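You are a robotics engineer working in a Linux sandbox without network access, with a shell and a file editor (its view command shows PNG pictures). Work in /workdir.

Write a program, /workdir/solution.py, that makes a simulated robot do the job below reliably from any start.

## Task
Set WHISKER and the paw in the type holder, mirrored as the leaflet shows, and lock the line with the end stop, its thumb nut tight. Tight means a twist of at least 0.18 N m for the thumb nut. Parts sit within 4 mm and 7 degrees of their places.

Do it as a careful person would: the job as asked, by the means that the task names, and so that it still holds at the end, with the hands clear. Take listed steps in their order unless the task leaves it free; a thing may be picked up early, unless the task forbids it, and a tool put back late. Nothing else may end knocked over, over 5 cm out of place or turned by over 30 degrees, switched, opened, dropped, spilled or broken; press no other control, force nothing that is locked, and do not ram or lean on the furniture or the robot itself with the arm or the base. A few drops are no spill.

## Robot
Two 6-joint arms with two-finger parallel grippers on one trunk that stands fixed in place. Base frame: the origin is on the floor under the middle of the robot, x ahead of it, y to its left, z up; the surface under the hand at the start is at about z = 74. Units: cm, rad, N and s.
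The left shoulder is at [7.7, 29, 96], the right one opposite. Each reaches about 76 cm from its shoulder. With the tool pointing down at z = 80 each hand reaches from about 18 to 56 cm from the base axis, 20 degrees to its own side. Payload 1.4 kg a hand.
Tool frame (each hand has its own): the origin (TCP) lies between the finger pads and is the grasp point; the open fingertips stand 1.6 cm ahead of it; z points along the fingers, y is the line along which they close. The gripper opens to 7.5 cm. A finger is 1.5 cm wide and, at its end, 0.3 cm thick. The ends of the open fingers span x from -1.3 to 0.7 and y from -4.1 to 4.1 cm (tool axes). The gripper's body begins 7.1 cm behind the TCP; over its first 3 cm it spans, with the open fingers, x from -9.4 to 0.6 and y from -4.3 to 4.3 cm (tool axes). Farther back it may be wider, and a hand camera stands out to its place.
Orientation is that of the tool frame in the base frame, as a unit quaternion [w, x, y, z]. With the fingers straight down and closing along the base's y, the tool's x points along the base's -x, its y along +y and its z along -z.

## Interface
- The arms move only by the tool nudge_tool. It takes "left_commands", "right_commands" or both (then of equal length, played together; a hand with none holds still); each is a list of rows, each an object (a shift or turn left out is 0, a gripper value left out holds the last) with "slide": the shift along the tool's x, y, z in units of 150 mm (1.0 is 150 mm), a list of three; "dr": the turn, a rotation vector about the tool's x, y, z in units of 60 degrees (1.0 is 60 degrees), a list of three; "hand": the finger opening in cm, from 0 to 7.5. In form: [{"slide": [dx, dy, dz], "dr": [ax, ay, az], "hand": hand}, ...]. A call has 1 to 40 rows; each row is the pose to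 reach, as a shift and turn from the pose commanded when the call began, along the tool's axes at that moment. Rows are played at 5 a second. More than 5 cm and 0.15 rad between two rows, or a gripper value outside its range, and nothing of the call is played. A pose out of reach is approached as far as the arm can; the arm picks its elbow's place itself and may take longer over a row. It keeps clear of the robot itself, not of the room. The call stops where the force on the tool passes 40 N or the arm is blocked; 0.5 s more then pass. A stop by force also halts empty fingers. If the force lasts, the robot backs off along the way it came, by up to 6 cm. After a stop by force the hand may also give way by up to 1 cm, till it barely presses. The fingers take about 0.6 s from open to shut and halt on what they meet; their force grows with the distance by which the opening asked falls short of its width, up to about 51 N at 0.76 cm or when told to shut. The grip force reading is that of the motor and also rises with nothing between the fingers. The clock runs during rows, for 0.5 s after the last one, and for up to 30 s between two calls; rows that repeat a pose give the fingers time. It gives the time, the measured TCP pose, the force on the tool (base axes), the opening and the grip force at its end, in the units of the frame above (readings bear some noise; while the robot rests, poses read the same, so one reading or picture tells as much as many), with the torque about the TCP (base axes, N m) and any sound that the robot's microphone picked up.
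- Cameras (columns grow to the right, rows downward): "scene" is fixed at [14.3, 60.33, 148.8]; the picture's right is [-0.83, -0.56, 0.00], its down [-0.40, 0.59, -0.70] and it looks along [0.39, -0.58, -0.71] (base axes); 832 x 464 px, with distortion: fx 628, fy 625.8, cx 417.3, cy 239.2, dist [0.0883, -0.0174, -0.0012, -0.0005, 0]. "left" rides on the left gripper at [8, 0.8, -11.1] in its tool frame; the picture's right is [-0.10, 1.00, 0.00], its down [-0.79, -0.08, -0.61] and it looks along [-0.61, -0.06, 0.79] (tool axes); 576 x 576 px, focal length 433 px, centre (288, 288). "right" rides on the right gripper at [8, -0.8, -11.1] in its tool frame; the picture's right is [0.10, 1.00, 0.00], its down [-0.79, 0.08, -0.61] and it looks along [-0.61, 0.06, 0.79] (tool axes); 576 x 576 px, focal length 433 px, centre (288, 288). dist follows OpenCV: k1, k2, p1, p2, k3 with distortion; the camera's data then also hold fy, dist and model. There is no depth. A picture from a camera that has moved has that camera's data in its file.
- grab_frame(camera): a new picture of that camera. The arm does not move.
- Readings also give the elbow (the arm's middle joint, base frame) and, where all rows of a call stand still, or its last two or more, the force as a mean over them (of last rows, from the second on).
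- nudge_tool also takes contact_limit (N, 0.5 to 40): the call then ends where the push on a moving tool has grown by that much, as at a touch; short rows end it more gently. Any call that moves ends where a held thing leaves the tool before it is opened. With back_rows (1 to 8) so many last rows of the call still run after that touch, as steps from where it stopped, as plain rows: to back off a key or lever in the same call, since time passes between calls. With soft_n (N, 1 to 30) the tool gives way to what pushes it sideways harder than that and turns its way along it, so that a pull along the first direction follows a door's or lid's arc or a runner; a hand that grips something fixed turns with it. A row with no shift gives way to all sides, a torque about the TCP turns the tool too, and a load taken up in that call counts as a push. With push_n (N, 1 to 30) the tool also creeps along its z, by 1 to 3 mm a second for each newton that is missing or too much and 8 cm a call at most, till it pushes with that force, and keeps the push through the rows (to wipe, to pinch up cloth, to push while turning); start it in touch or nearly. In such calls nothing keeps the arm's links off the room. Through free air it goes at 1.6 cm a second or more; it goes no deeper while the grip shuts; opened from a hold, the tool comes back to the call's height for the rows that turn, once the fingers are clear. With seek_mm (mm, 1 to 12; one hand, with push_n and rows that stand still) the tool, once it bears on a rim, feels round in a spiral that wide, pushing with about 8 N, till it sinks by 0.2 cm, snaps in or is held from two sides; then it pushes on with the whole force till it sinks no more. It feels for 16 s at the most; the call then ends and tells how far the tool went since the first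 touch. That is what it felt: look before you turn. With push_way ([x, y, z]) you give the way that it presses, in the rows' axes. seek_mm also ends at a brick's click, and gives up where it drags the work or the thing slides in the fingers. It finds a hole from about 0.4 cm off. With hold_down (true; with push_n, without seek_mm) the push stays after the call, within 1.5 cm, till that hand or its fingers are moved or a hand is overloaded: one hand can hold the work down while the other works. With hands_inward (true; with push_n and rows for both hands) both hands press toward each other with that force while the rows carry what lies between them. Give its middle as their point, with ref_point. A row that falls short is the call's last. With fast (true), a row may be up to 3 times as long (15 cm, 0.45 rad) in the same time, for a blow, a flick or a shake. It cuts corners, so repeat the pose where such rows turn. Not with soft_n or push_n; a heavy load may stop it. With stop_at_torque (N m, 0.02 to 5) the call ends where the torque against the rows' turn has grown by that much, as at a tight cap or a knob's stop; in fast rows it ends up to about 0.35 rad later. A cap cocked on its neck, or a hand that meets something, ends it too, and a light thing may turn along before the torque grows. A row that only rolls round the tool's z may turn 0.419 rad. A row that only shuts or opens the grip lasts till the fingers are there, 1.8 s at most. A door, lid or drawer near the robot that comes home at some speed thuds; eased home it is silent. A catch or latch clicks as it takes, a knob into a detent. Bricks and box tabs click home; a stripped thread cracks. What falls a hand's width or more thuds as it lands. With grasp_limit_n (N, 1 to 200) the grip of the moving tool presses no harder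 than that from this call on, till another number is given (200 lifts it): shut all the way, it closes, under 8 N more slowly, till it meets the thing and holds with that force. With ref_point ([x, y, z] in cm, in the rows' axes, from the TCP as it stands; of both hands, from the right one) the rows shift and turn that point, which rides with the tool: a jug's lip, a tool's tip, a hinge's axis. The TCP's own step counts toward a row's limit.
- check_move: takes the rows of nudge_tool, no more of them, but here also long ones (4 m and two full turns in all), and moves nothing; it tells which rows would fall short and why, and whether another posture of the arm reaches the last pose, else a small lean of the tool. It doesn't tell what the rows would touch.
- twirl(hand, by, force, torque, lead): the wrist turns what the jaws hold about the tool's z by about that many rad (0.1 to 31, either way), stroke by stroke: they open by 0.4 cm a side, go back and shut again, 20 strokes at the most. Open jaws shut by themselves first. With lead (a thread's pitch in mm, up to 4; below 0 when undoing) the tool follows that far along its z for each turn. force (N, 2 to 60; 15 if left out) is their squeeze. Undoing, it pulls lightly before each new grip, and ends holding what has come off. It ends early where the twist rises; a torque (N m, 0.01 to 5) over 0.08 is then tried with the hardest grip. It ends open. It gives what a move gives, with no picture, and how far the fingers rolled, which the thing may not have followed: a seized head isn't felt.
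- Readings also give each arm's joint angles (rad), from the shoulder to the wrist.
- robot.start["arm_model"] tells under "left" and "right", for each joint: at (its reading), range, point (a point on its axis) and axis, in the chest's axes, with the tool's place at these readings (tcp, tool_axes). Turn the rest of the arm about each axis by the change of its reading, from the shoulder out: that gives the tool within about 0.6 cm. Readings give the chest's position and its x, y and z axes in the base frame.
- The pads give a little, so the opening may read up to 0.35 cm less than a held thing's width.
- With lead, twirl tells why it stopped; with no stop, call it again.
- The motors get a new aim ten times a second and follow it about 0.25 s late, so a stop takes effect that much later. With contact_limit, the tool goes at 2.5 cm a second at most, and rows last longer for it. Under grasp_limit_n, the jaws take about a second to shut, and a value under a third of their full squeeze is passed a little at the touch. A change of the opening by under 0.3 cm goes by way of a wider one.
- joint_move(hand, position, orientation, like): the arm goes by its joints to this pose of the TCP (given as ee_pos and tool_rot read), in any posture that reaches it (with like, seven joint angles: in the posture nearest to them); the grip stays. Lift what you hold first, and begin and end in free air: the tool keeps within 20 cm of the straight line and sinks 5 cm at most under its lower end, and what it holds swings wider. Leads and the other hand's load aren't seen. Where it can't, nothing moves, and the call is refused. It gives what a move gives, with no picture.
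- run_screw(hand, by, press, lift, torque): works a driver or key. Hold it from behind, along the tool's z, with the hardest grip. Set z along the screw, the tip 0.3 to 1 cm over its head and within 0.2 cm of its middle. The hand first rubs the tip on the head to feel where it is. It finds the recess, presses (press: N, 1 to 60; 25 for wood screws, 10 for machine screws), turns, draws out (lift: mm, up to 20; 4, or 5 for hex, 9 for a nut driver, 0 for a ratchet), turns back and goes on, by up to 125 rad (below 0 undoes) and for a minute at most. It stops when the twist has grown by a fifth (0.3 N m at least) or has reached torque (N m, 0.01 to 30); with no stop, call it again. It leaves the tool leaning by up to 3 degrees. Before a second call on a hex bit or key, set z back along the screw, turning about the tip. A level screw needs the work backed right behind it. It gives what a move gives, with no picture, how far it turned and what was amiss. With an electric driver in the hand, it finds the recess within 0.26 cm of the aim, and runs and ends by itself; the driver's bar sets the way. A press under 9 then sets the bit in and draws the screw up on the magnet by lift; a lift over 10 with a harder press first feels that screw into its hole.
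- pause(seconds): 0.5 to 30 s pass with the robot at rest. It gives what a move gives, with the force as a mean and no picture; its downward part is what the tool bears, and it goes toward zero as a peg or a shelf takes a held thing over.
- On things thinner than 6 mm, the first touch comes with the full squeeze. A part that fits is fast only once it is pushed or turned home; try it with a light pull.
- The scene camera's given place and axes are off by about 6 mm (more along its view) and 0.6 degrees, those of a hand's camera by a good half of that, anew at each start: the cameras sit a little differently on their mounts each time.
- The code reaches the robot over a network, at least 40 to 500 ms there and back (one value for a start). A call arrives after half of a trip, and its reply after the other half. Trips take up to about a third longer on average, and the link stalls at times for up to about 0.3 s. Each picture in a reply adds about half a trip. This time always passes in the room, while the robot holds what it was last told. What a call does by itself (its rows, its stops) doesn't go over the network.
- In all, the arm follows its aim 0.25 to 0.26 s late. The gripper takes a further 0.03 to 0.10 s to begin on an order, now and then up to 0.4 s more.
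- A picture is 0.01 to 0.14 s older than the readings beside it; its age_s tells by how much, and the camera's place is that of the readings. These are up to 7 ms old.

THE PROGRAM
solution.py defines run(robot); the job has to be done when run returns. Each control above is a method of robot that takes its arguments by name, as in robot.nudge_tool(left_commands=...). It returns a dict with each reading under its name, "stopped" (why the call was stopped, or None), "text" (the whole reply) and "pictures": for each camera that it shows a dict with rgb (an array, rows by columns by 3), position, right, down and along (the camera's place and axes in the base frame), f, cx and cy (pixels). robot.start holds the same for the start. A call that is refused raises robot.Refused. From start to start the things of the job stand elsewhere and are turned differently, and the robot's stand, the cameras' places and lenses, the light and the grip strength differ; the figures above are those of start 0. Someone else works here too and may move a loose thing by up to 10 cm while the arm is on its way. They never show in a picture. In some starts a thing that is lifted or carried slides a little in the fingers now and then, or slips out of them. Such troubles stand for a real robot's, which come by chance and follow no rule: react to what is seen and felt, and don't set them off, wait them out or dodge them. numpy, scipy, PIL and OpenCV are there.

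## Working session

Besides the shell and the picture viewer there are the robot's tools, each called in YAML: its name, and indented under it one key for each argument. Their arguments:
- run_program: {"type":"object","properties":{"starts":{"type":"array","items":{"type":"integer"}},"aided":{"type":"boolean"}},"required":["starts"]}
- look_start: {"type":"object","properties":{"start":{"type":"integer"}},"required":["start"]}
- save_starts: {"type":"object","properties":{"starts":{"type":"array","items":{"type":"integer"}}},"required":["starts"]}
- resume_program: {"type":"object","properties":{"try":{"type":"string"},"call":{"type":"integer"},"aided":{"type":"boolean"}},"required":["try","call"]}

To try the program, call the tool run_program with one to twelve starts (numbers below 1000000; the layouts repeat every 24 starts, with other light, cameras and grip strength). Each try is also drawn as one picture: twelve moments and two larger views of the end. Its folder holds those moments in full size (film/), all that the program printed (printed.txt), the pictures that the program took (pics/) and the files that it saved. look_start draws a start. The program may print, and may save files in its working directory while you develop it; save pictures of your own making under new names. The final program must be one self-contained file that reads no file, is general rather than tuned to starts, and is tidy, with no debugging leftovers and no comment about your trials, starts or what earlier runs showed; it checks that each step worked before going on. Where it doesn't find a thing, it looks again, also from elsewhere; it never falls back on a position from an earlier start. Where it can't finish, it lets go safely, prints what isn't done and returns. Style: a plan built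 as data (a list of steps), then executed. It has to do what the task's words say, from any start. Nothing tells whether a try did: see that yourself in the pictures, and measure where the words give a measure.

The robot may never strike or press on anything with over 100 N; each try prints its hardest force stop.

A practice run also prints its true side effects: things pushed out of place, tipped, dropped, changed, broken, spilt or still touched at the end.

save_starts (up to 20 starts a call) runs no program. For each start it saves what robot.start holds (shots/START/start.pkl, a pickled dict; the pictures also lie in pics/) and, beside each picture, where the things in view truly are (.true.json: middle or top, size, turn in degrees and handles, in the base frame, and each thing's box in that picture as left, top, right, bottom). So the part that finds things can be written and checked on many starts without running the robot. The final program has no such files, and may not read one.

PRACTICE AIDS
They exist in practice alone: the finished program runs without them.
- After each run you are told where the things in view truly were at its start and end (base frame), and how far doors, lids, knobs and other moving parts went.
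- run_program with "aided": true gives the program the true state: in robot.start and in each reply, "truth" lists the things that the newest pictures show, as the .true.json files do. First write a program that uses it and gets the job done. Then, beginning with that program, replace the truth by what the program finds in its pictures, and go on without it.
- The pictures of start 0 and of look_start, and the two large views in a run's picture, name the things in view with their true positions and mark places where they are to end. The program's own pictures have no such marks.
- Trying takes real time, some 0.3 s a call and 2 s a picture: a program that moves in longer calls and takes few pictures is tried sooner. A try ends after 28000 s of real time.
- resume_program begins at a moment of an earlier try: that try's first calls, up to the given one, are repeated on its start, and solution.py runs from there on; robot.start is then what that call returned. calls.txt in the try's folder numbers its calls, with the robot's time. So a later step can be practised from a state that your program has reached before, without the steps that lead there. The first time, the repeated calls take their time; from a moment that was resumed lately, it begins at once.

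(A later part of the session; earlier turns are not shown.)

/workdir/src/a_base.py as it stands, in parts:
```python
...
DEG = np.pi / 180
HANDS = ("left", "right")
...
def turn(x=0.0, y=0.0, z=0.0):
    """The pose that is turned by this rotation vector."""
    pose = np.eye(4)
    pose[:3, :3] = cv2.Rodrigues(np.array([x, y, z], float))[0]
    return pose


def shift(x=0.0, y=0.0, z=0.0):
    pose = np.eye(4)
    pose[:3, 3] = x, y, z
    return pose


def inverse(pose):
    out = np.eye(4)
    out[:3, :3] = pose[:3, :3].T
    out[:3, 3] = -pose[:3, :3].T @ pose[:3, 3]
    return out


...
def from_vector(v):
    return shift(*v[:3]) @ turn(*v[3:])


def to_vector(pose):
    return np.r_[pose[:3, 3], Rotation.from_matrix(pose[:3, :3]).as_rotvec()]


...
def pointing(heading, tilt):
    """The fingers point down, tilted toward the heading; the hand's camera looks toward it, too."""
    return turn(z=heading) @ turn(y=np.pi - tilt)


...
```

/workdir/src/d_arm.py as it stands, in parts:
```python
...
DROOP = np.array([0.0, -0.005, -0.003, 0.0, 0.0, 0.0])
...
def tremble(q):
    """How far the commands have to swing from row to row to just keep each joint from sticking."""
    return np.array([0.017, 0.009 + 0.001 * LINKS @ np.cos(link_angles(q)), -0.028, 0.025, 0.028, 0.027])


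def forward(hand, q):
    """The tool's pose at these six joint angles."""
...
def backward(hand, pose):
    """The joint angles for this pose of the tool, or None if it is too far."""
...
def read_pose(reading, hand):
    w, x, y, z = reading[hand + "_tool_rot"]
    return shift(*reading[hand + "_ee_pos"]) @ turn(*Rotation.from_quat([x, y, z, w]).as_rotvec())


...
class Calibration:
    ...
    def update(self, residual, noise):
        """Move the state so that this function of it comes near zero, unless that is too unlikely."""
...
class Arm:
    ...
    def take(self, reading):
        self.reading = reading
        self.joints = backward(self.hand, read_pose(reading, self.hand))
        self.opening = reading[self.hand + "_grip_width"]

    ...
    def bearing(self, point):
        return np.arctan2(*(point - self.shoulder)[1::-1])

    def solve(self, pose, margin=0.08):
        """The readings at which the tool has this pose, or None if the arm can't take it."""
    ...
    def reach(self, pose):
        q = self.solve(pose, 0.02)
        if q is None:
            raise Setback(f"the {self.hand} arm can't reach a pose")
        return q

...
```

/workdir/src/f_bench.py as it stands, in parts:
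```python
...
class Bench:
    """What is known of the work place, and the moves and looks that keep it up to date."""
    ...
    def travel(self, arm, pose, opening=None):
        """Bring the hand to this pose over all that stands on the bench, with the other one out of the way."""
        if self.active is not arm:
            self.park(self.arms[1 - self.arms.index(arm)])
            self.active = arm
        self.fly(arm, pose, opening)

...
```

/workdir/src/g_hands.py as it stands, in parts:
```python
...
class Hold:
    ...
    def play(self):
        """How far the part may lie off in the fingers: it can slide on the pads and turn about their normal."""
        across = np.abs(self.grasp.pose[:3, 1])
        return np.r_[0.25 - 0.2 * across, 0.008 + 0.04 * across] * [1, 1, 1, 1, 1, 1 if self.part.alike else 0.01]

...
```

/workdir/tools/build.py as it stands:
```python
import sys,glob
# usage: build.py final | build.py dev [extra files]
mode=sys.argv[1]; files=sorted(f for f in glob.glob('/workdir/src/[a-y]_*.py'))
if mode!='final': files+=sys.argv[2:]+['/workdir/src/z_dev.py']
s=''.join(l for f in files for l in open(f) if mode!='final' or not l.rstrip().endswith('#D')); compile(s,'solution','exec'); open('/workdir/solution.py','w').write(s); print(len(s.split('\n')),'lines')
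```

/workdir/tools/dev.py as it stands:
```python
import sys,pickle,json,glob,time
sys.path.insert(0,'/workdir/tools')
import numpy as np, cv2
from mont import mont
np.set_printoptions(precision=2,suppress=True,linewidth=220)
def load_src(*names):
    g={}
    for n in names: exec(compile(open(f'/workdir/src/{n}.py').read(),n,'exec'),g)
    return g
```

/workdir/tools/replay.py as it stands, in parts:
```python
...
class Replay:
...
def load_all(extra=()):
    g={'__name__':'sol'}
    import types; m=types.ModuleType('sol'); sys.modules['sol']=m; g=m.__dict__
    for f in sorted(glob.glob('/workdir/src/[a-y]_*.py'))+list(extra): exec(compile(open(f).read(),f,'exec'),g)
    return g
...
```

```bash
cd /workdir && python3 - <<'E'
import sys; sys.path.insert(0,'/workdir/tools')
from replay import *
g=load_all(); globals().update({k:v for k,v in g.items() if not k.startswith('__')})
np.set_printoptions(precision=1,suppress=True,linewidth=220)
for run in ('015_start3','014_start21'):
  R=Replay(run); aim={h:read_pose(R.start,h) for h in HANDS}; rows=[]
  for i,(n,kw,r) in enumerate(R.log):
    if n!='nudge_tool': continue
    for h in HANDS:
        c=kw.get(h+'_commands')
        if not c: continue
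        Ps=[aim[h]@from_vector(np.r_[np.array(row['slide'])*15,np.array(row['dr'])*60*DEG]) for row in c]; aim[h]=Ps[-1]
        if len(c)<12: continue
        Q=np.array([backward(h,p) for p in Ps]); d=np.diff(Q[:,4]); 
        if (np.sign(d[-6:])[1:]!=np.sign(d[-6:])[:-1]).sum()<2: continue
        split=int((np.sign(d[1:])==np.sign(d[:-1])).sum()); q=backward(h,read_pose(r,h))
        rows.append((split,*((Q[-1]-DROOP-q)*1e3),np.sign(d[-1])))
  A=np.array(rows)
  for lab,m in(('unsplit',A[:,0]==0),('split',A[:,0]>0)): print(run,lab,m.sum(),'rms',np.sqrt((A[m,1:7]**2).mean(0)),'mean*phase',(A[m,1:7]*A[m,7:]).mean(0))
E
cat exp/dither2.py
```

```text
015_start3 unsplit 4 rms [1.9 3.2 3.6 3.  3.5 4.5] mean*phase [ 1.3  0.2 -0.3  0.5  1.5  1.5]
015_start3 split 28 rms [ 2.8  5.1 10.3  6.9  5.1  2.9] mean*phase [ 0.8  1.7 -2.3  1.3  1.2 -0. ]
014_start21 unsplit 21 rms [1.7 7.2 3.3 6.2 2.1 2.3] mean*phase [ 0.3 -1.4  1.7 -0.1  0.3 -0.5]
014_start21 split 96 rms [2.2 6.3 5.2 6.5 7.6 2.1] mean*phase [ 0.1 -1.6  0.2  0.8 -0.9 -0.1]

def run(robot):
    bench=Bench(robot); np.set_printoptions(precision=1); rng=np.random.default_rng(0)
    V={'a':(1.0,np.linspace(1.15,0.7,7)),'b':(1.25,np.linspace(1.3,0.65,8)),'c':(1.45,np.linspace(1.5,0.6,10)),'d':(1.3,np.linspace(1.3,0.7,16)),
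       'e':(1.3,np.array([])),'f':(1.6,np.linspace(1.6,0.5,8))}
    out={}
    for arm,poses in zip(bench.arms,([(36,22,84,0,0),(38,6,84,-1.6,0)],[(46,-12,84,1.8,0),(56,-8,84,0.4,0.5)])):
        for x,y,z,h,t in poses:
            P=shift(x,y,z)@pointing(h,t); bench.travel(arm,P)
            for name,(g,env) in V.items():
                E=[];Q=[]
                for k in range(8):
                    T=shift(*rng.uniform(-0.3,0.3,2),[1.5,0,0,-1.5,-1.5,-0.5,0,0][k])@P; q=arm.reach(T)
                    count=max(4 if name=='e' else 1,int(np.linalg.norm((T-arm.pose)[:3,3])/0.4)+1)
                    path=np.vstack([np.linspace(arm.aim,q+DROOP,count+1)[1:],np.tile(q+DROOP,(len(env)+1,1))])
                    st=np.r_[np.full(count,g),env,0]*(-1)**np.arange(len(path))*rng.choice([-1,1])
                    arm.play(path+np.outer(st,tremble(q)))
                    e=(turn(z=-arm.bearing(T[:3,3]))@(arm.pose-T))[:3,3]*10; E.append(e); Q.append((arm.joints-q)*1e3)
                E=np.array(E); out.setdefault(name,[]).append(E-E.mean(0)); print(arm.hand,x,name,'mean',E.mean(0),'sd',E.std(0),'qmean',np.mean(Q,0),'qsd',np.std(Q,0))
    for n,E in out.items(): print(n,np.vstack(E).std(0).round(2),np.abs(np.vstack(E)).max(0))
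```

```bash
cd /workdir && cat > exp/dither3.py <<'E'

def raw(arm,path,**o):
    back=inverse(forward(arm.hand,arm.aim)); C=[]
    for q in path:
        s=to_vector(back@forward(arm.hand,q)); C.append({"slide":list(s[:3]/15),"dr":list(s[3:]/(60*DEG))})
    arm.take(arm.robot.nudge_tool(**{arm.hand+"_commands":C},**o)); arm.aim=path[-1]
def run(robot):
    bench=Bench(robot); np.set_printoptions(precision=1); rng=np.random.default_rng(0)
    one=np.ones(6); flip=np.array([1,1,1,-1,1,1.]); L=np.linspace
    V={'old':(None,one,1.3,L(1.5,0.6,10)),'fast':(True,one,1.3,L(1.5,0.6,10)),'fast+':(True,one,1.6,L(1.9,0.6,13)),'fastE':(True,one,1.3,np.full(3,1.3)),
       'flip':(True,flip,1.3,L(1.5,0.6,10)),'flipE':(True,flip,1.3,np.full(3,1.3)),'j1':(True,np.array([1,-1,1,1,1,1.]),1.3,L(1.5,0.6,10))}
    out={}
    for arm,poses in zip(bench.arms,([(36,22,84,0,0),(46,0,80,-1.6,0)],[(46,-12,84,1.8,0),(54.4,2.5,79,0.75,0.52)])):
        for x,y,z,h,t in poses:
            P=shift(x,y,z+2)@pointing(h,t)
            while arm.solve(shift(z=1.5)@P,0.1) is None: P=shift(-1,arm.side)@P
            bench.travel(arm,P)
            for name,(fast,sg,g,env) in V.items():
                E=[];Q=[];t0=arm.reading['t']
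                for k in range(6):
                    T=shift(*rng.uniform(-0.3,0.3,2),[1.5,0,0,-1.5,-0.5,0][k])@P; q=arm.reach(T)
                    count=int(np.linalg.norm((T-arm.pose)[:3,3])/0.4)+1
                    path=np.vstack([np.linspace(arm.aim,q+DROOP,count+1)[1:],np.tile(q+DROOP,(len(env)+1,1))])
                    st=np.r_[np.full(count,g),env,0]*(-1)**np.arange(len(path))[::-1]*(-1)**k
                    rows=path+np.outer(st,tremble(q)*sg)
                    raw(arm,rows,fast=True) if fast else arm.play(rows)
                    e=(turn(z=-arm.bearing(T[:3,3]))@(arm.pose-T))[:3,3]*10; E.append(e); Q.append((arm.joints-q)*1e3)
                E=np.array(E); out.setdefault(name,[]).append(E-E.mean(0)); print(arm.hand,x,name,'mean',E.mean(0),'sd',E.std(0),'qmean',np.mean(Q,0),'qsd',np.std(Q,0),'%.1fs'%((arm.reading['t']-t0)/6))
    for n,E in out.items(): print(n,np.vstack(E).std(0).round(2),np.abs(np.vstack(E)).max(0))
E
python3 tools/build.py dev exp/dither3.py
```

```text
1390 lines
```

run_program:
  starts: [3]

```text
start 3: the program ran to its end; ended at 591 s after 174 calls; force stops 0; side effects: none; picture: runs/016_start3/film.png
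truly, at the start (base frame, cm): type holder middle [42.6, 3.1, 76.0], turned -136.0 degrees; brass w type middle [36.1, 18.4, 75.1], turned -100.0 degrees; brass h type middle [32.2, 21.6, 75.1], turned -84.0 degrees; brass i type middle [54.4, 2.5, 75.1], turned -155.0 degrees; brass s type middle [50.9, -12.8, 75.1], turned -14.0 degrees; brass k type middle [47.7, 20.6, 75.1], turned 51.0 degrees; brass e type middle [30.4, -4.2, 75.1], turned -119.0 degrees; brass r type middle [36.2, -18.1, 75.1], turned 11.0 degrees; brass paw type middle [26.9, 1.2, 75.1], turned 78.0 degrees; end stop middle [44.4, -19.6, 74.7], turned -47.0 degrees; thumb nut middle [36.7, -11.2, 74.8], turned 30.0 degrees; order box right front ear middle [33.0, -42.7, 74.1], turned to -0.0 degrees (shut 90.0, open 0.0); order box right side middle [33.0, -53.9, 74.1], turned to 0.0 degrees (shut 90.0, open 0.0); collar middle [30.3, -27.8, 74.8], turned 110.0 degrees; order box front wall middle [44.8, -42.7, 74.1], turned to -0.0 degrees (shut 90.0, open 0.0); order box wall top middle [44.8, -39.8, 74.1], turned to -0.0 degrees (shut 90.0, open 0.0)
truly, at the end (base frame, cm): type holder middle [48.7, 7.6, 76.0], turned -138.0 degrees; brass w type middle [36.1, 18.4, 75.1], turned -100.0 degrees; brass h type middle [32.2, 21.6, 75.1], turned -84.0 degrees; brass i type middle [54.4, 2.5, 75.1], turned -155.0 degrees; brass s type middle [50.9, -12.8, 75.1], turned -14.0 degrees; brass k type middle [47.7, 20.6, 75.1], turned 51.0 degrees; brass e type middle [30.4, -4.2, 75.1], turned -119.0 degrees; brass r type middle [36.2, -18.1, 75.1], turned 11.0 degrees; brass paw type middle [26.9, 1.2, 75.1], turned 78.0 degrees; end stop middle [44.4, -19.6, 74.7], turned -47.0 degrees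; thumb nut middle [36.7, -11.2, 74.8], turned 30.0 degrees; type leaflet middle [71.1, 1.7, 87.3], turned -96.0 degrees; black leather ring middle [32.3, 40.5, 74.6], turned -90.0 degrees; beige leather ring middle [33.8, 47.0, 74.6], turned -90.0 degrees; red leather ring middle [39.8, 40.5, 74.6], turned -90.0 degrees; black leather ring middle [39.8, 34.0, 74.6], turned -90.0 degrees
truly, parts that move: order box right front ear turns from 90 (shut) to 0 (open) degrees: -0 at the start, -0 to -0 on the way, -0 at the end; order box right side turns from 90 (shut) to 0 (open) degrees: 0 at the start, 0 to 0 on the way, 0 at the end; order box front wall turns from 90 (shut) to 0 (open) degrees: -0 at the start, -0 to -0 on the way, -0 at the end; order box wall top turns from 90 (shut) to 0 (open) degrees: -0 at the start, -0 to -0 on the way, -0 at the end
 -2. ] qsd [ 2.7 14.  22.  11.6  1.8  3.7] 2.2s
left 46 flip mean [-1.9  0.2 -1. ] sd [3.1 1.1 5.7] qmean [-0.3 -8.4 20.9 -8.7 -0.3  1.1] qsd [ 2.2  7.6 23.8 12.4  1.3  0.9] 3.5s
left 46 flipE mean [-0.7  0.8 -1.8] sd [2.6 2.  3.6] qmean [-1.6  4.3 -1.   0.4 -0.   1.2] qsd [ 4.2  7.6 27.2 16.7  2.3  3.6] 2.2s
left 46 j1 mean [-1.5  0.1  1.4] sd [4.  2.3 4.2] qmean [-0.8 -2.8 -0.4  5.7 -2.1  1.6] qsd [ 4.9 18.9 47.5 22.2  0.8  5.9] 3.6s
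right 46 old mean [-0.3  0.  -0.7] sd [0.8 0.9 1.7] qmean [ 1.  -0.6  4.4 -3.6  2.2  0.1] qsd [2.2 4.4 4.5 4.  1.8 2.1] 4.8s
right 46 fast mean [-0.8 -0.5 -0.3] sd [1.5 0.9 1.9] qmean [-0.2 -4.1  8.5 -4.9  2.  -2.2] qsd [2.3 5.3 9.  5.  1.3 2.6] 3.4s
right 46 fast+ mean [-0.5 -0.1 -0.5] sd [1.1 0.9 1.3] qmean [ 0.7 -1.5  5.  -3.2  1.9 -1.4] qsd [2.2 5.  5.6 1.8 1.6 1.8] 4.1s
right 46 fastE mean [ 0.3 -0.3 -1.2] sd [1.2 1.1 1.4] qmean [ 0.   2.8  0.5 -2.7  2.  -1.4] qsd [3.4 4.3 7.1 5.1 4.2 4.3] 2.1s
right 46 flip mean [ 1.4  0.1 -0.6] sd [1.4 0.3 1.8] qmean [ 0.1  2.3 -1.6 -4.4  0.3 -1. ] qsd [1.1 3.4 8.2 5.3 1.2 2.3] 3.5s
right 46 flipE mean [-1.1  1.1 -0.7] sd [2.  1.2 1.8] qmean [ 3.  -3.7  9.4 -5.3  0.9  2.3] qsd [2.5 5.5 5.4 6.9 4.5 1.4] 2.1s
right 46 j1 mean [-0.6 -0.3 -0.5] sd [2.2 1.  4.8] qmean [-0.2 -2.1  5.9 -3.7  0.7 -0.6] qsd [ 2.3  5.5 14.5 11.4  1.   4.2] 3.5s
right 54.4 old mean [-0.2  0.5 -1.1] sd [1.8 0.5 3.2] qmean [ 1.1  1.   2.3 -2.6  1.  -0.2] qsd [1.  4.7 6.4 2.6 1.2 1.2] 5.7s
right 54.4 fast mean [-1.4  1.2 -1.2] sd [3.1 0.8 5.6] qmean [  3.2  -8.6  21.6 -13.8   4.4   1.2] qsd [ 1.5  9.2 16.7  8.3  1.5  1.8] 3.6s
right 54.4 fast+ mean [-1.  -0.5 -1.5] sd [2.5 1.7 6.1] qmean [-0.3 -1.3  7.7 -4.3  1.7 -2.6] qsd [ 3.3 14.2 18.1  7.9  2.   2.9] 4.3s
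right 54.4 fastE mean [-0.7  0.9 -1.7] sd [1.3 1.3 1.6] qmean [2.6 2.5 0.4 0.8 3.5 0.7] qsd [ 2.5 10.1 21.5 14.3  3.9  2.5] 2.1s
right 54.4 flip mean [ 0.6 -0.1  0.4] sd [2.3 0.7 5.1] qmean [ 0.5 -2.3  4.1 -6.1  2.4 -0.1] qsd [ 1.4 11.1 17.1 10.4  1.8  1.6] 3.5s
right 54.4 flipE mean [-0.4 -1.1 -0.5] sd [2.8 1.7 3. ] qmean [-1.7 -1.   3.7 -2.2  0.2 -2.7] qsd [ 4.   7.7 16.7  6.3  6.3  3.5] 2.1s
right 54.4 j1 mean [0.8 0.4 1.5] sd [ 3.3  2.1 10.6] qmean [ 1.2  0.7 -6.7  4.2  2.1  1.6] qsd [ 4.  19.7 16.9  6.8  2.4  3.2] 3.5s
old [1.4 0.7 2.6] [3.3 1.5 6.1]
fast [1.9 0.6 3.2] [4.8 1.6 8.9]
fast+ [2.1 1.2 3.9] [ 4.6  2.8 10.6]
fastE [1.2 1.1 1.7] [2.4 2.3 3.7]
flip [2.2 0.7 4. ] [ 4.9  1.7 10. ]
flipE [2.4 1.6 2.7] [5.  4.2 6.3]
j1 [2.9 1.7 6.3] [ 6.5  4.1 18.4]
```

```bash
cd /workdir && cat runs/016_start3/printed.txt | cut -c1-200
```

```text
left 36 old mean [ 0.4 -0.   0.9] sd [0.8 0.7 1.4] qmean [ 1.2 -2.7 -0.6  0.2  2.7  2.9] qsd [2.1 6.  2.9 2.2 1.6 2.2] 3.9s
left 36 fast mean [-0.8 -0.1 -0. ] sd [0.9 0.4 1.7] qmean [ 1.4 -3.1  4.5 -1.4  2.7  3.1] qsd [0.9 5.2 3.9 2.6 1.2 2.8] 3.4s
left 36 fast+ mean [-0.3 -0.1  0.3] sd [1.1 0.4 0.5] qmean [ 1.9 -2.4  1.8 -0.3  3.6  2.9] qsd [1.2 4.1 4.6 2.5 1.9 2.4] 4.1s
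left 36 fastE mean [ 0.1  0.3 -0.1] sd [0.9 0.4 1.2] qmean [ 0.7 -0.7  1.  -1.6  3.4  1.4] qsd [1.4 7.1 7.5 8.2 2.2 1.2] 2.1s
left 36 flip mean [-0.2 -0.7  0.9] sd [1.4 0.7 0.8] qmean [ 2.3 -3.5  1.   1.   0.7  3.3] qsd [2.7 2.2 4.7 2.5 1.2 2.6] 3.5s
left 36 flipE mean [-0.4  0.1  0.9] sd [2.1 1.3 1.7] qmean [-0.3 -5.8  3.6 -0.6  1.   2.7] qsd [4.1 5.5 7.9 3.9 1.9 4. ] 2.0s
left 36 j1 mean [-0.8  0.1  1. ] sd [1.5 0.8 1.7] qmean [-0.9 -7.3  5.7 -1.6 -0.6  2.4] qsd [2.7 6.9 6.5 3.7 1.4 3.3] 3.4s
left 46 old mean [-0.5  1.  -0.4] sd [1.8 0.6 3.5] qmean [-1.7 -2.3  6.3 -3.1  0.4 -0.8] qsd [1.4 7.8 8.9 4.7 1.1 2.5] 4.9s
left 46 fast mean [1.6 0.1 3. ] sd [1.1 0.4 1.4] qmean [ 0.3 -1.6 -9.1  3.7  2.4  1.7] qsd [ 0.7  7.5 12.6  5.3  1.   1.2] 3.5s
left 46 fast+ mean [1.1 0.7 2. ] sd [3.1 1.3 4.6] qmean [ -1.    3.6 -14.8   8.4   1.4  -0.6] qsd [ 2.6  9.4 24.5 10.6  1.2  3.8] 4.1s
left 46 fastE mean [ 2.   0.9 -0.8] sd [1.3 1.4 2.4] qmean [ -1.7  11.2 -19.1   4.8   0.7  -2. ] qsd [ 2.7 14.  22.  11.6  1.8  3.7] 2.2s
left 46 flip mean [-1.9  0.2 -1. ] sd [3.1 1.1 5.7] qmean [-0.3 -8.4 20.9 -8.7 -0.3  1.1] qsd [ 2.2  7.6 23.8 12.4  1.3  0.9] 3.5s
left 46 flipE mean [-0.7  0.8 -1.8] sd [2.6 2.  3.6] qmean [-1.6  4.3 -1.   0.4 -0.   1.2] qsd [ 4.2  7.6 27.2 16.7  2.3  3.6] 2.2s
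left 46 j1 mean [-1.5  0.1  1.4] sd [4.  2.3 4.2] qmean [-0.8 -2.8 -0.4  5.7 -2.1  1.6] qsd [ 4.9 18.9 47.5 22.2  0.8  5.9] 3.6s
right 46 old mean [-0.3  0.  -0.7] sd [0.8 0.9 1.7] qmean [ 1.  -0.6  4.4 -3.6  2.2  0.1] qsd [2.2 4.4 4.5 4.  1.8 2.1] 4.8s
right 46 fast mean [-0.8 -0.5 -0.3] sd [1.5 0.9 1.9] qmean [-0.2 -4.1  8.5 -4.9  2.  -2.2] qsd [2.3 5.3 9.  5.  1.3 2.6] 3.4s
right 46 fast+ mean [-0.5 -0.1 -0.5] sd [1.1 0.9 1.3] qmean [ 0.7 -1.5  5.  -3.2  1.9 -1.4] qsd [2.2 5.  5.6 1.8 1.6 1.8] 4.1s
right 46 fastE mean [ 0.3 -0.3 -1.2] sd [1.2 1.1 1.4] qmean [ 0.   2.8  0.5 -2.7  2.  -1.4] qsd [3.4 4.3 7.1 5.1 4.2 4.3] 2.1s
right 46 flip mean [ 1.4  0.1 -0.6] sd [1.4 0.3 1.8] qmean [ 0.1  2.3 -1.6 -4.4  0.3 -1. ] qsd [1.1 3.4 8.2 5.3 1.2 2.3] 3.5s
right 46 flipE mean [-1.1  1.1 -0.7] sd [2.  1.2 1.8] qmean [ 3.  -3.7  9.4 -5.3  0.9  2.3] qsd [2.5 5.5 5.4 6.9 4.5 1.4] 2.1s
right 46 j1 mean [-0.6 -0.3 -0.5] sd [2.2 1.  4.8] qmean [-0.2 -2.1  5.9 -3.7  0.7 -0.6] qsd [ 2.3  5.5 14.5 11.4  1.   4.2] 3.5s
right 54.4 old mean [-0.2  0.5 -1.1] sd [1.8 0.5 3.2] qmean [ 1.1  1.   2.3 -2.6  1.  -0.2] qsd [1.  4.7 6.4 2.6 1.2 1.2] 5.7s
right 54.4 fast mean [-1.4  1.2 -1.2] sd [3.1 0.8 5.6] qmean [  3.2  -8.6  21.6 -13.8   4.4   1.2] qsd [ 1.5  9.2 16.7  8.3  1.5  1.8] 3.6s
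right 54.4 fast+ mean [-1.  -0.5 -1.5] sd [2.5 1.7 6.1] qmean [-0.3 -1.3  7.7 -4.3  1.7 -2.6] qsd [ 3.3 14.2 18.1  7.9  2.   2.9] 4.3s
right 54.4 fastE mean [-0.7  0.9 -1.7] sd [1.3 1.3 1.6] qmean [2.6 2.5 0.4 0.8 3.5 0.7] qsd [ 2.5 10.1 21.5 14.3  3.9  2.5] 2.1s
right 54.4 flip mean [ 0.6 -0.1  0.4] sd [2.3 0.7 5.1] qmean [ 0.5 -2.3  4.1 -6.1  2.4 -0.1] qsd [ 1.4 11.1 17.1 10.4  1.8  1.6] 3.5s
right 54.4 flipE mean [-0.4 -1.1 -0.5] sd [2.8 1.7 3. ] qmean [-1.7 -1.   3.7 -2.2  0.2 -2.7] qsd [ 4.   7.7 16.7  6.3  6.3  3.5] 2.1s
right 54.4 j1 mean [0.8 0.4 1.5] sd [ 3.3  2.1 10.6] qmean [ 1.2  0.7 -6.7  4.2  2.1  1.6] qsd [ 4.  19.7 16.9  6.8  2.4  3.2] 3.5s
old [1.4 0.7 2.6] [3.3 1.5 6.1]
fast [1.9 0.6 3.2] [4.8 1.6 8.9]
fast+ [2.1 1.2 3.9] [ 4.6  2.8 10.6]
fastE [1.2 1.1 1.7] [2.4 2.3 3.7]
flip [2.2 0.7 4. ] [ 4.9  1.7 10. ]
flipE [2.4 1.6 2.7] [5.  4.2 6.3]
j1 [2.9 1.7 6.3] [ 6.5  4.1 18.4]
```

```bash
cd /workdir && python3 - <<'E'
s=open('exp/dither3.py').read()
a=s.index("    V={"); b=s.index("    out={}")
s=s[:a]+"""    F=np.full; el=np.array([1,1,0.7,0.8,1,1.])
    V={'E3':(True,one,1.3,F(3,1.3)),'E6':(True,one,1.3,F(6,1.3)),'H':(True,one,1.3,np.r_[F(4,1.3),0.65]),'E4+':(True,one,1.6,F(4,1.6)),'H+':(True,one,1.6,np.r_[F(4,1.6),0.9]),
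       'el':(True,el,1.4,F(4,1.4)),'E4-':(True,one,1.1,F(4,1.1))}
"""+s[b:]
s=s.replace("*(-1)**k","")
open('exp/dither3.py','w').write(s)
E
python3 tools/build.py dev exp/dither3.py
```

```text
1391 lines
```

run_program:
  starts: [3]

```text
start 3: the program ran to its end; ended at 426 s after 174 calls; force stops 0; side effects: none; picture: runs/017_start3/film.png
truly, at the start (base frame, cm): type holder middle [42.6, 3.1, 76.0], turned -136.0 degrees; brass w type middle [36.1, 18.4, 75.1], turned -100.0 degrees; brass h type middle [32.2, 21.6, 75.1], turned -84.0 degrees; brass i type middle [54.4, 2.5, 75.1], turned -155.0 degrees; brass s type middle [50.9, -12.8, 75.1], turned -14.0 degrees; brass k type middle [47.7, 20.6, 75.1], turned 51.0 degrees; brass e type middle [30.4, -4.2, 75.1], turned -119.0 degrees; brass r type middle [36.2, -18.1, 75.1], turned 11.0 degrees; brass paw type middle [26.9, 1.2, 75.1], turned 78.0 degrees; end stop middle [44.4, -19.6, 74.7], turned -47.0 degrees; thumb nut middle [36.7, -11.2, 74.8], turned 30.0 degrees; order box right front ear middle [33.0, -42.7, 74.1], turned to -0.0 degrees (shut 90.0, open 0.0); order box right side middle [33.0, -53.9, 74.1], turned to 0.0 degrees (shut 90.0, open 0.0); collar middle [30.3, -27.8, 74.8], turned 110.0 degrees; order box front wall middle [44.8, -42.7, 74.1], turned to -0.0 degrees (shut 90.0, open 0.0); order box wall top middle [44.8, -39.8, 74.1], turned to -0.0 degrees (shut 90.0, open 0.0)
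truly, at the end (base frame, cm): type holder middle [42.6, 3.1, 76.0], turned -136.0 degrees; brass w type middle [36.1, 18.4, 75.1], turned -100.0 degrees; brass h type middle [32.2, 21.6, 75.1], turned -84.0 degrees; brass i type middle [54.4, 2.5, 75.1], turned -155.0 degrees; brass s type middle [50.9, -12.8, 75.1], turned -14.0 degrees; brass k type middle [47.7, 20.6, 75.1], turned 51.0 degrees; brass e type middle [30.4, -4.2, 75.1], turned -119.0 degrees; brass r type middle [36.2, -18.1, 75.1], turned 11.0 degrees; brass paw type middle [26.9, 1.2, 75.1], turned 78.0 degrees; end stop middle [44.4, -19.6, 74.7], turned -47.0 degrees; thumb nut middle [36.7, -11.2, 74.8], turned 30.0 degrees; type leaflet middle [71.1, 1.7, 87.3], turned -96.0 degrees; black leather ring middle [32.3, 40.5, 74.6], turned -90.0 degrees; beige leather ring middle [33.8, 47.0, 74.6], turned -90.0 degrees; red leather ring middle [39.8, 40.5, 74.6], turned -90.0 degrees; black leather ring middle [39.8, 34.0, 74.6], turned -90.0 degrees
truly, parts that move: order box right front ear turns from 90 (shut) to 0 (open) degrees: -0 at the start, -0 to -0 on the way, -0 at the end; order box right side turns from 90 (shut) to 0 (open) degrees: 0 at the start, 0 to 0 on the way, 0 at the end; order box front wall turns from 90 (shut) to 0 (open) degrees: -0 at the start, -0 to -0 on the way, -0 at the end; order box wall top turns from 90 (shut) to 0 (open) degrees: -0 at the start, -0 to -0 on the way, -0 at the end
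] qsd [ 3.8 15.8 24.5 11.6  1.   2.4] 2.4s
left 46 H+ mean [-0.8  0.7 -0.3] sd [3.8 1.2 3.9] qmean [-0.7 -5.8 13.  -7.   2.  -0.5] qsd [ 2.7 14.  38.6 17.7  0.5  1.9] 2.5s
left 46 el mean [-0.4  0.4  0.6] sd [1.6 1.9 1.9] qmean [-1.3 -6.2  9.3 -5.3 -1.9 -0.4] qsd [ 3.8 12.4 26.5 15.2  0.8  3.8] 2.4s
left 46 E4- mean [-0.3  0.5  0.8] sd [3.5 1.3 4.2] qmean [-1.5 -3.9  4.4 -1.7 -1.8 -1.6] qsd [ 3.1 11.1 25.5 10.1  1.1  3.9] 2.4s
right 46 E3 mean [0.4 0.8 1.1] sd [2.8 0.8 1.3] qmean [ 1.  -7.5  7.6 -7.5 -2.2 -2.3] qsd [ 2.1  7.9 16.4  6.7  0.8  1.7] 2.1s
right 46 E6 mean [-2.1 -0.6 -0.6] sd [1.2 0.3 1. ] qmean [ -1.7 -10.6  20.5 -11.1  -2.3  -3.8] qsd [ 0.8  5.3 11.7  8.2  0.9  1.7] 2.7s
right 46 H mean [-0.9 -0.2 -1.2] sd [1.1 0.8 2.4] qmean [ 1.   0.2  5.4 -2.9  3.2  0.9] qsd [2.  5.4 6.8 4.2 0.8 1.6] 2.5s
right 46 E4+ mean [ 0.6 -0.5  0.6] sd [1.5 1.5 0.8] qmean [-2.6 -5.7  6.3 -6.9 -4.  -5.4] qsd [ 3.4  6.9 11.   4.5  1.5  3. ] 2.3s
right 46 H+ mean [ 0.8  0.  -0.7] sd [1.  1.5 1.1] qmean [ 1.1  6.3 -7.3  3.   3.3  0.5] qsd [3.2 3.  8.7 5.6 0.9 3.2] 2.5s
right 46 el mean [-0.1  1.4  2.4] sd [2.2 0.8 1.6] qmean [  2.3 -11.3   9.1  -6.   -2.2  -1.2] qsd [ 2.   7.4 14.1  6.9  0.8  1.7] 2.3s
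right 46 E4- mean [-0.1  0.8  0.1] sd [1.4 0.7 4.1] qmean [ 1.5 -1.1  1.4 -1.  -1.   0.1] qsd [1.6 7.5 7.3 4.9 0.3 2.5] 2.2s
right 54.4 E3 mean [-1.7  1.6 -0.3] sd [2.9 1.7 2.9] qmean [  3.1 -13.3  27.7 -16.8   1.4   0.6] qsd [ 2.9 11.8 22.8  9.1  1.4  3. ] 2.2s
right 54.4 E6 mean [-3.4  1.   0.3] sd [3.9 2.  4. ] qmean [  1.8 -21.3  40.7 -20.4  -0.1  -1.7] qsd [ 3.8  7.1 22.7 10.2  1.8  2.4] 2.8s
right 54.4 H mean [-2.  -0.3 -4.4] sd [4.  1.3 4. ] qmean [ 0.2  2.7  9.8 -4.4  2.7  0.3] qsd [ 2.6  7.5 22.   6.9  1.7  0.9] 2.4s
right 54.4 E4+ mean [ 1.1 -0.4  2.3] sd [2.2 1.3 2.3] qmean [-1.1 -4.7  2.2 -4.4 -2.8 -5.6] qsd [ 2.6  8.3 17.1  7.5  2.3  3.1] 2.4s
right 54.4 H+ mean [-3.  -0.4 -5.3] sd [5.2 1.5 2.5] qmean [  0.6  -2.7  24.  -14.    4.2  -1.4] qsd [ 2.7 22.4 45.  17.6  1.3  2.4] 2.5s
right 54.4 el mean [-0.6 -2.4  1.5] sd [2.5 2.1 3.1] qmean [ -4.8 -10.2  15.3  -8.6  -4.1  -7.1] qsd [ 4.  10.3 20.1  8.6  2.2  2.7] 2.3s
right 54.4 E4- mean [-0.5  1.  -0.3] sd [4.4 1.1 4.6] qmean [ 2.1 -1.   3.3 -1.8  1.4 -0.7] qsd [ 2.2 14.  32.9 12.9  1.7  2.7] 2.4s
E3 [2.2 1.3 2.4] [5.5 3.4 5.7]
E6 [2.2 1.2 2.4] [6.7 3.3 6.3]
H [2.7 1.  2.7] [7.3 1.9 7.7]
E4+ [1.6 1.5 2. ] [3.9 2.8 4. ]
H+ [3.3 1.2 2.4] [7.6 2.8 7.5]
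el [2.  1.6 2.2] [5.  3.7 4.6]
E4- [3.  1.  3.8] [6.8 1.9 8.6]
```

```bash
cd /workdir && head -16 runs/017_start3/printed.txt | cut -c1-200
```

```text
left 36 E3 mean [-0.2  0.4  1.1] sd [1.3 1.2 1.3] qmean [-1.2 -8.2  5.9 -4.2 -0.2 -0.6] qsd [3.  3.7 6.5 3.9 1.4 3.8] 2.0s
left 36 E6 mean [-0.1 -0.4  0.8] sd [0.7 0.3 1.3] qmean [ 1.  -7.6  6.3 -5.2 -0.2  0.6] qsd [0.9 3.5 3.3 2.3 1.  2. ] 2.7s
left 36 H mean [-0.1 -0.1  0.1] sd [1.2 0.5 1.2] qmean [ 1.7 -0.  -0.5  1.3  3.3  2. ] qsd [1.5 3.9 6.3 4.7 0.2 2.5] 2.4s
left 36 E4+ mean [0.7 0.6 1.9] sd [0.6 1.  0.8] qmean [-3.1 -9.9  4.5 -5.2 -3.1 -3.1] qsd [3.1 3.3 4.8 3.9 1.5 3.1] 2.3s
left 36 H+ mean [-0.3 -0.3  0.3] sd [0.6 0.6 0.9] qmean [ 3.6 -0.3 -0.9  2.6  5.8  3.3] qsd [1.8 2.4 3.6 2.9 0.6 1.5] 2.5s
left 36 el mean [-0.1  0.5  2.1] sd [1.4 1.1 1.6] qmean [ -2.  -11.4   5.8  -2.8  -0.8  -1. ] qsd [3.1 4.3 7.3 4.8 1.6 3.8] 2.2s
left 36 E4- mean [0.4 0.3 1.1] sd [1.4 0.6 1.6] qmean [ 0.2 -7.4  4.3 -4.6  2.1  1.2] qsd [1.8 3.5 4.9 3.3 1.5 2.5] 2.2s
left 46 E3 mean [0.6 0.7 2.4] sd [1.6 1.5 3.3] qmean [-2.1 -6.9  3.2 -1.8 -1.9 -1.4] qsd [ 3.2 15.4 21.4 12.9  1.1  2.6] 2.2s
left 46 E6 mean [0.6 1.  1.4] sd [1.7 1.5 2. ] qmean [-2.5 -6.9  7.1 -5.5 -1.2 -2.3] qsd [ 2.9  8.2 17.7  8.8  1.1  2.1] 2.8s
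left 46 H mean [-0.8  0.8 -2.3] sd [3.2 1.2 2.4] qmean [-1.   6.5 -2.6  2.3  1.6 -0. ] qsd [ 2.3 10.2 27.2 10.   1.4  1.8] 2.5s
left 46 E4+ mean [2.  1.6 1.7] sd [1.7 2.  3.1] qmean [ -4.2   3.1 -13.9   4.7  -2.9  -6.1] qsd [ 3.8 15.8 24.5 11.6  1.   2.4] 2.4s
left 46 H+ mean [-0.8  0.7 -0.3] sd [3.8 1.2 3.9] qmean [-0.7 -5.8 13.  -7.   2.  -0.5] qsd [ 2.7 14.  38.6 17.7  0.5  1.9] 2.5s
left 46 el mean [-0.4  0.4  0.6] sd [1.6 1.9 1.9] qmean [-1.3 -6.2  9.3 -5.3 -1.9 -0.4] qsd [ 3.8 12.4 26.5 15.2  0.8  3.8] 2.4s
left 46 E4- mean [-0.3  0.5  0.8] sd [3.5 1.3 4.2] qmean [-1.5 -3.9  4.4 -1.7 -1.8 -1.6] qsd [ 3.1 11.1 25.5 10.1  1.1  3.9] 2.4s
right 46 E3 mean [0.4 0.8 1.1] sd [2.8 0.8 1.3] qmean [ 1.  -7.5  7.6 -7.5 -2.2 -2.3] qsd [ 2.1  7.9 16.4  6.7  0.8  1.7] 2.1s
right 46 E6 mean [-2.1 -0.6 -0.6] sd [1.2 0.3 1. ] qmean [ -1.7 -10.6  20.5 -11.1  -2.3  -3.8] qsd [ 0.8  5.3 11.7  8.2  0.9  1.7] 2.7s
```

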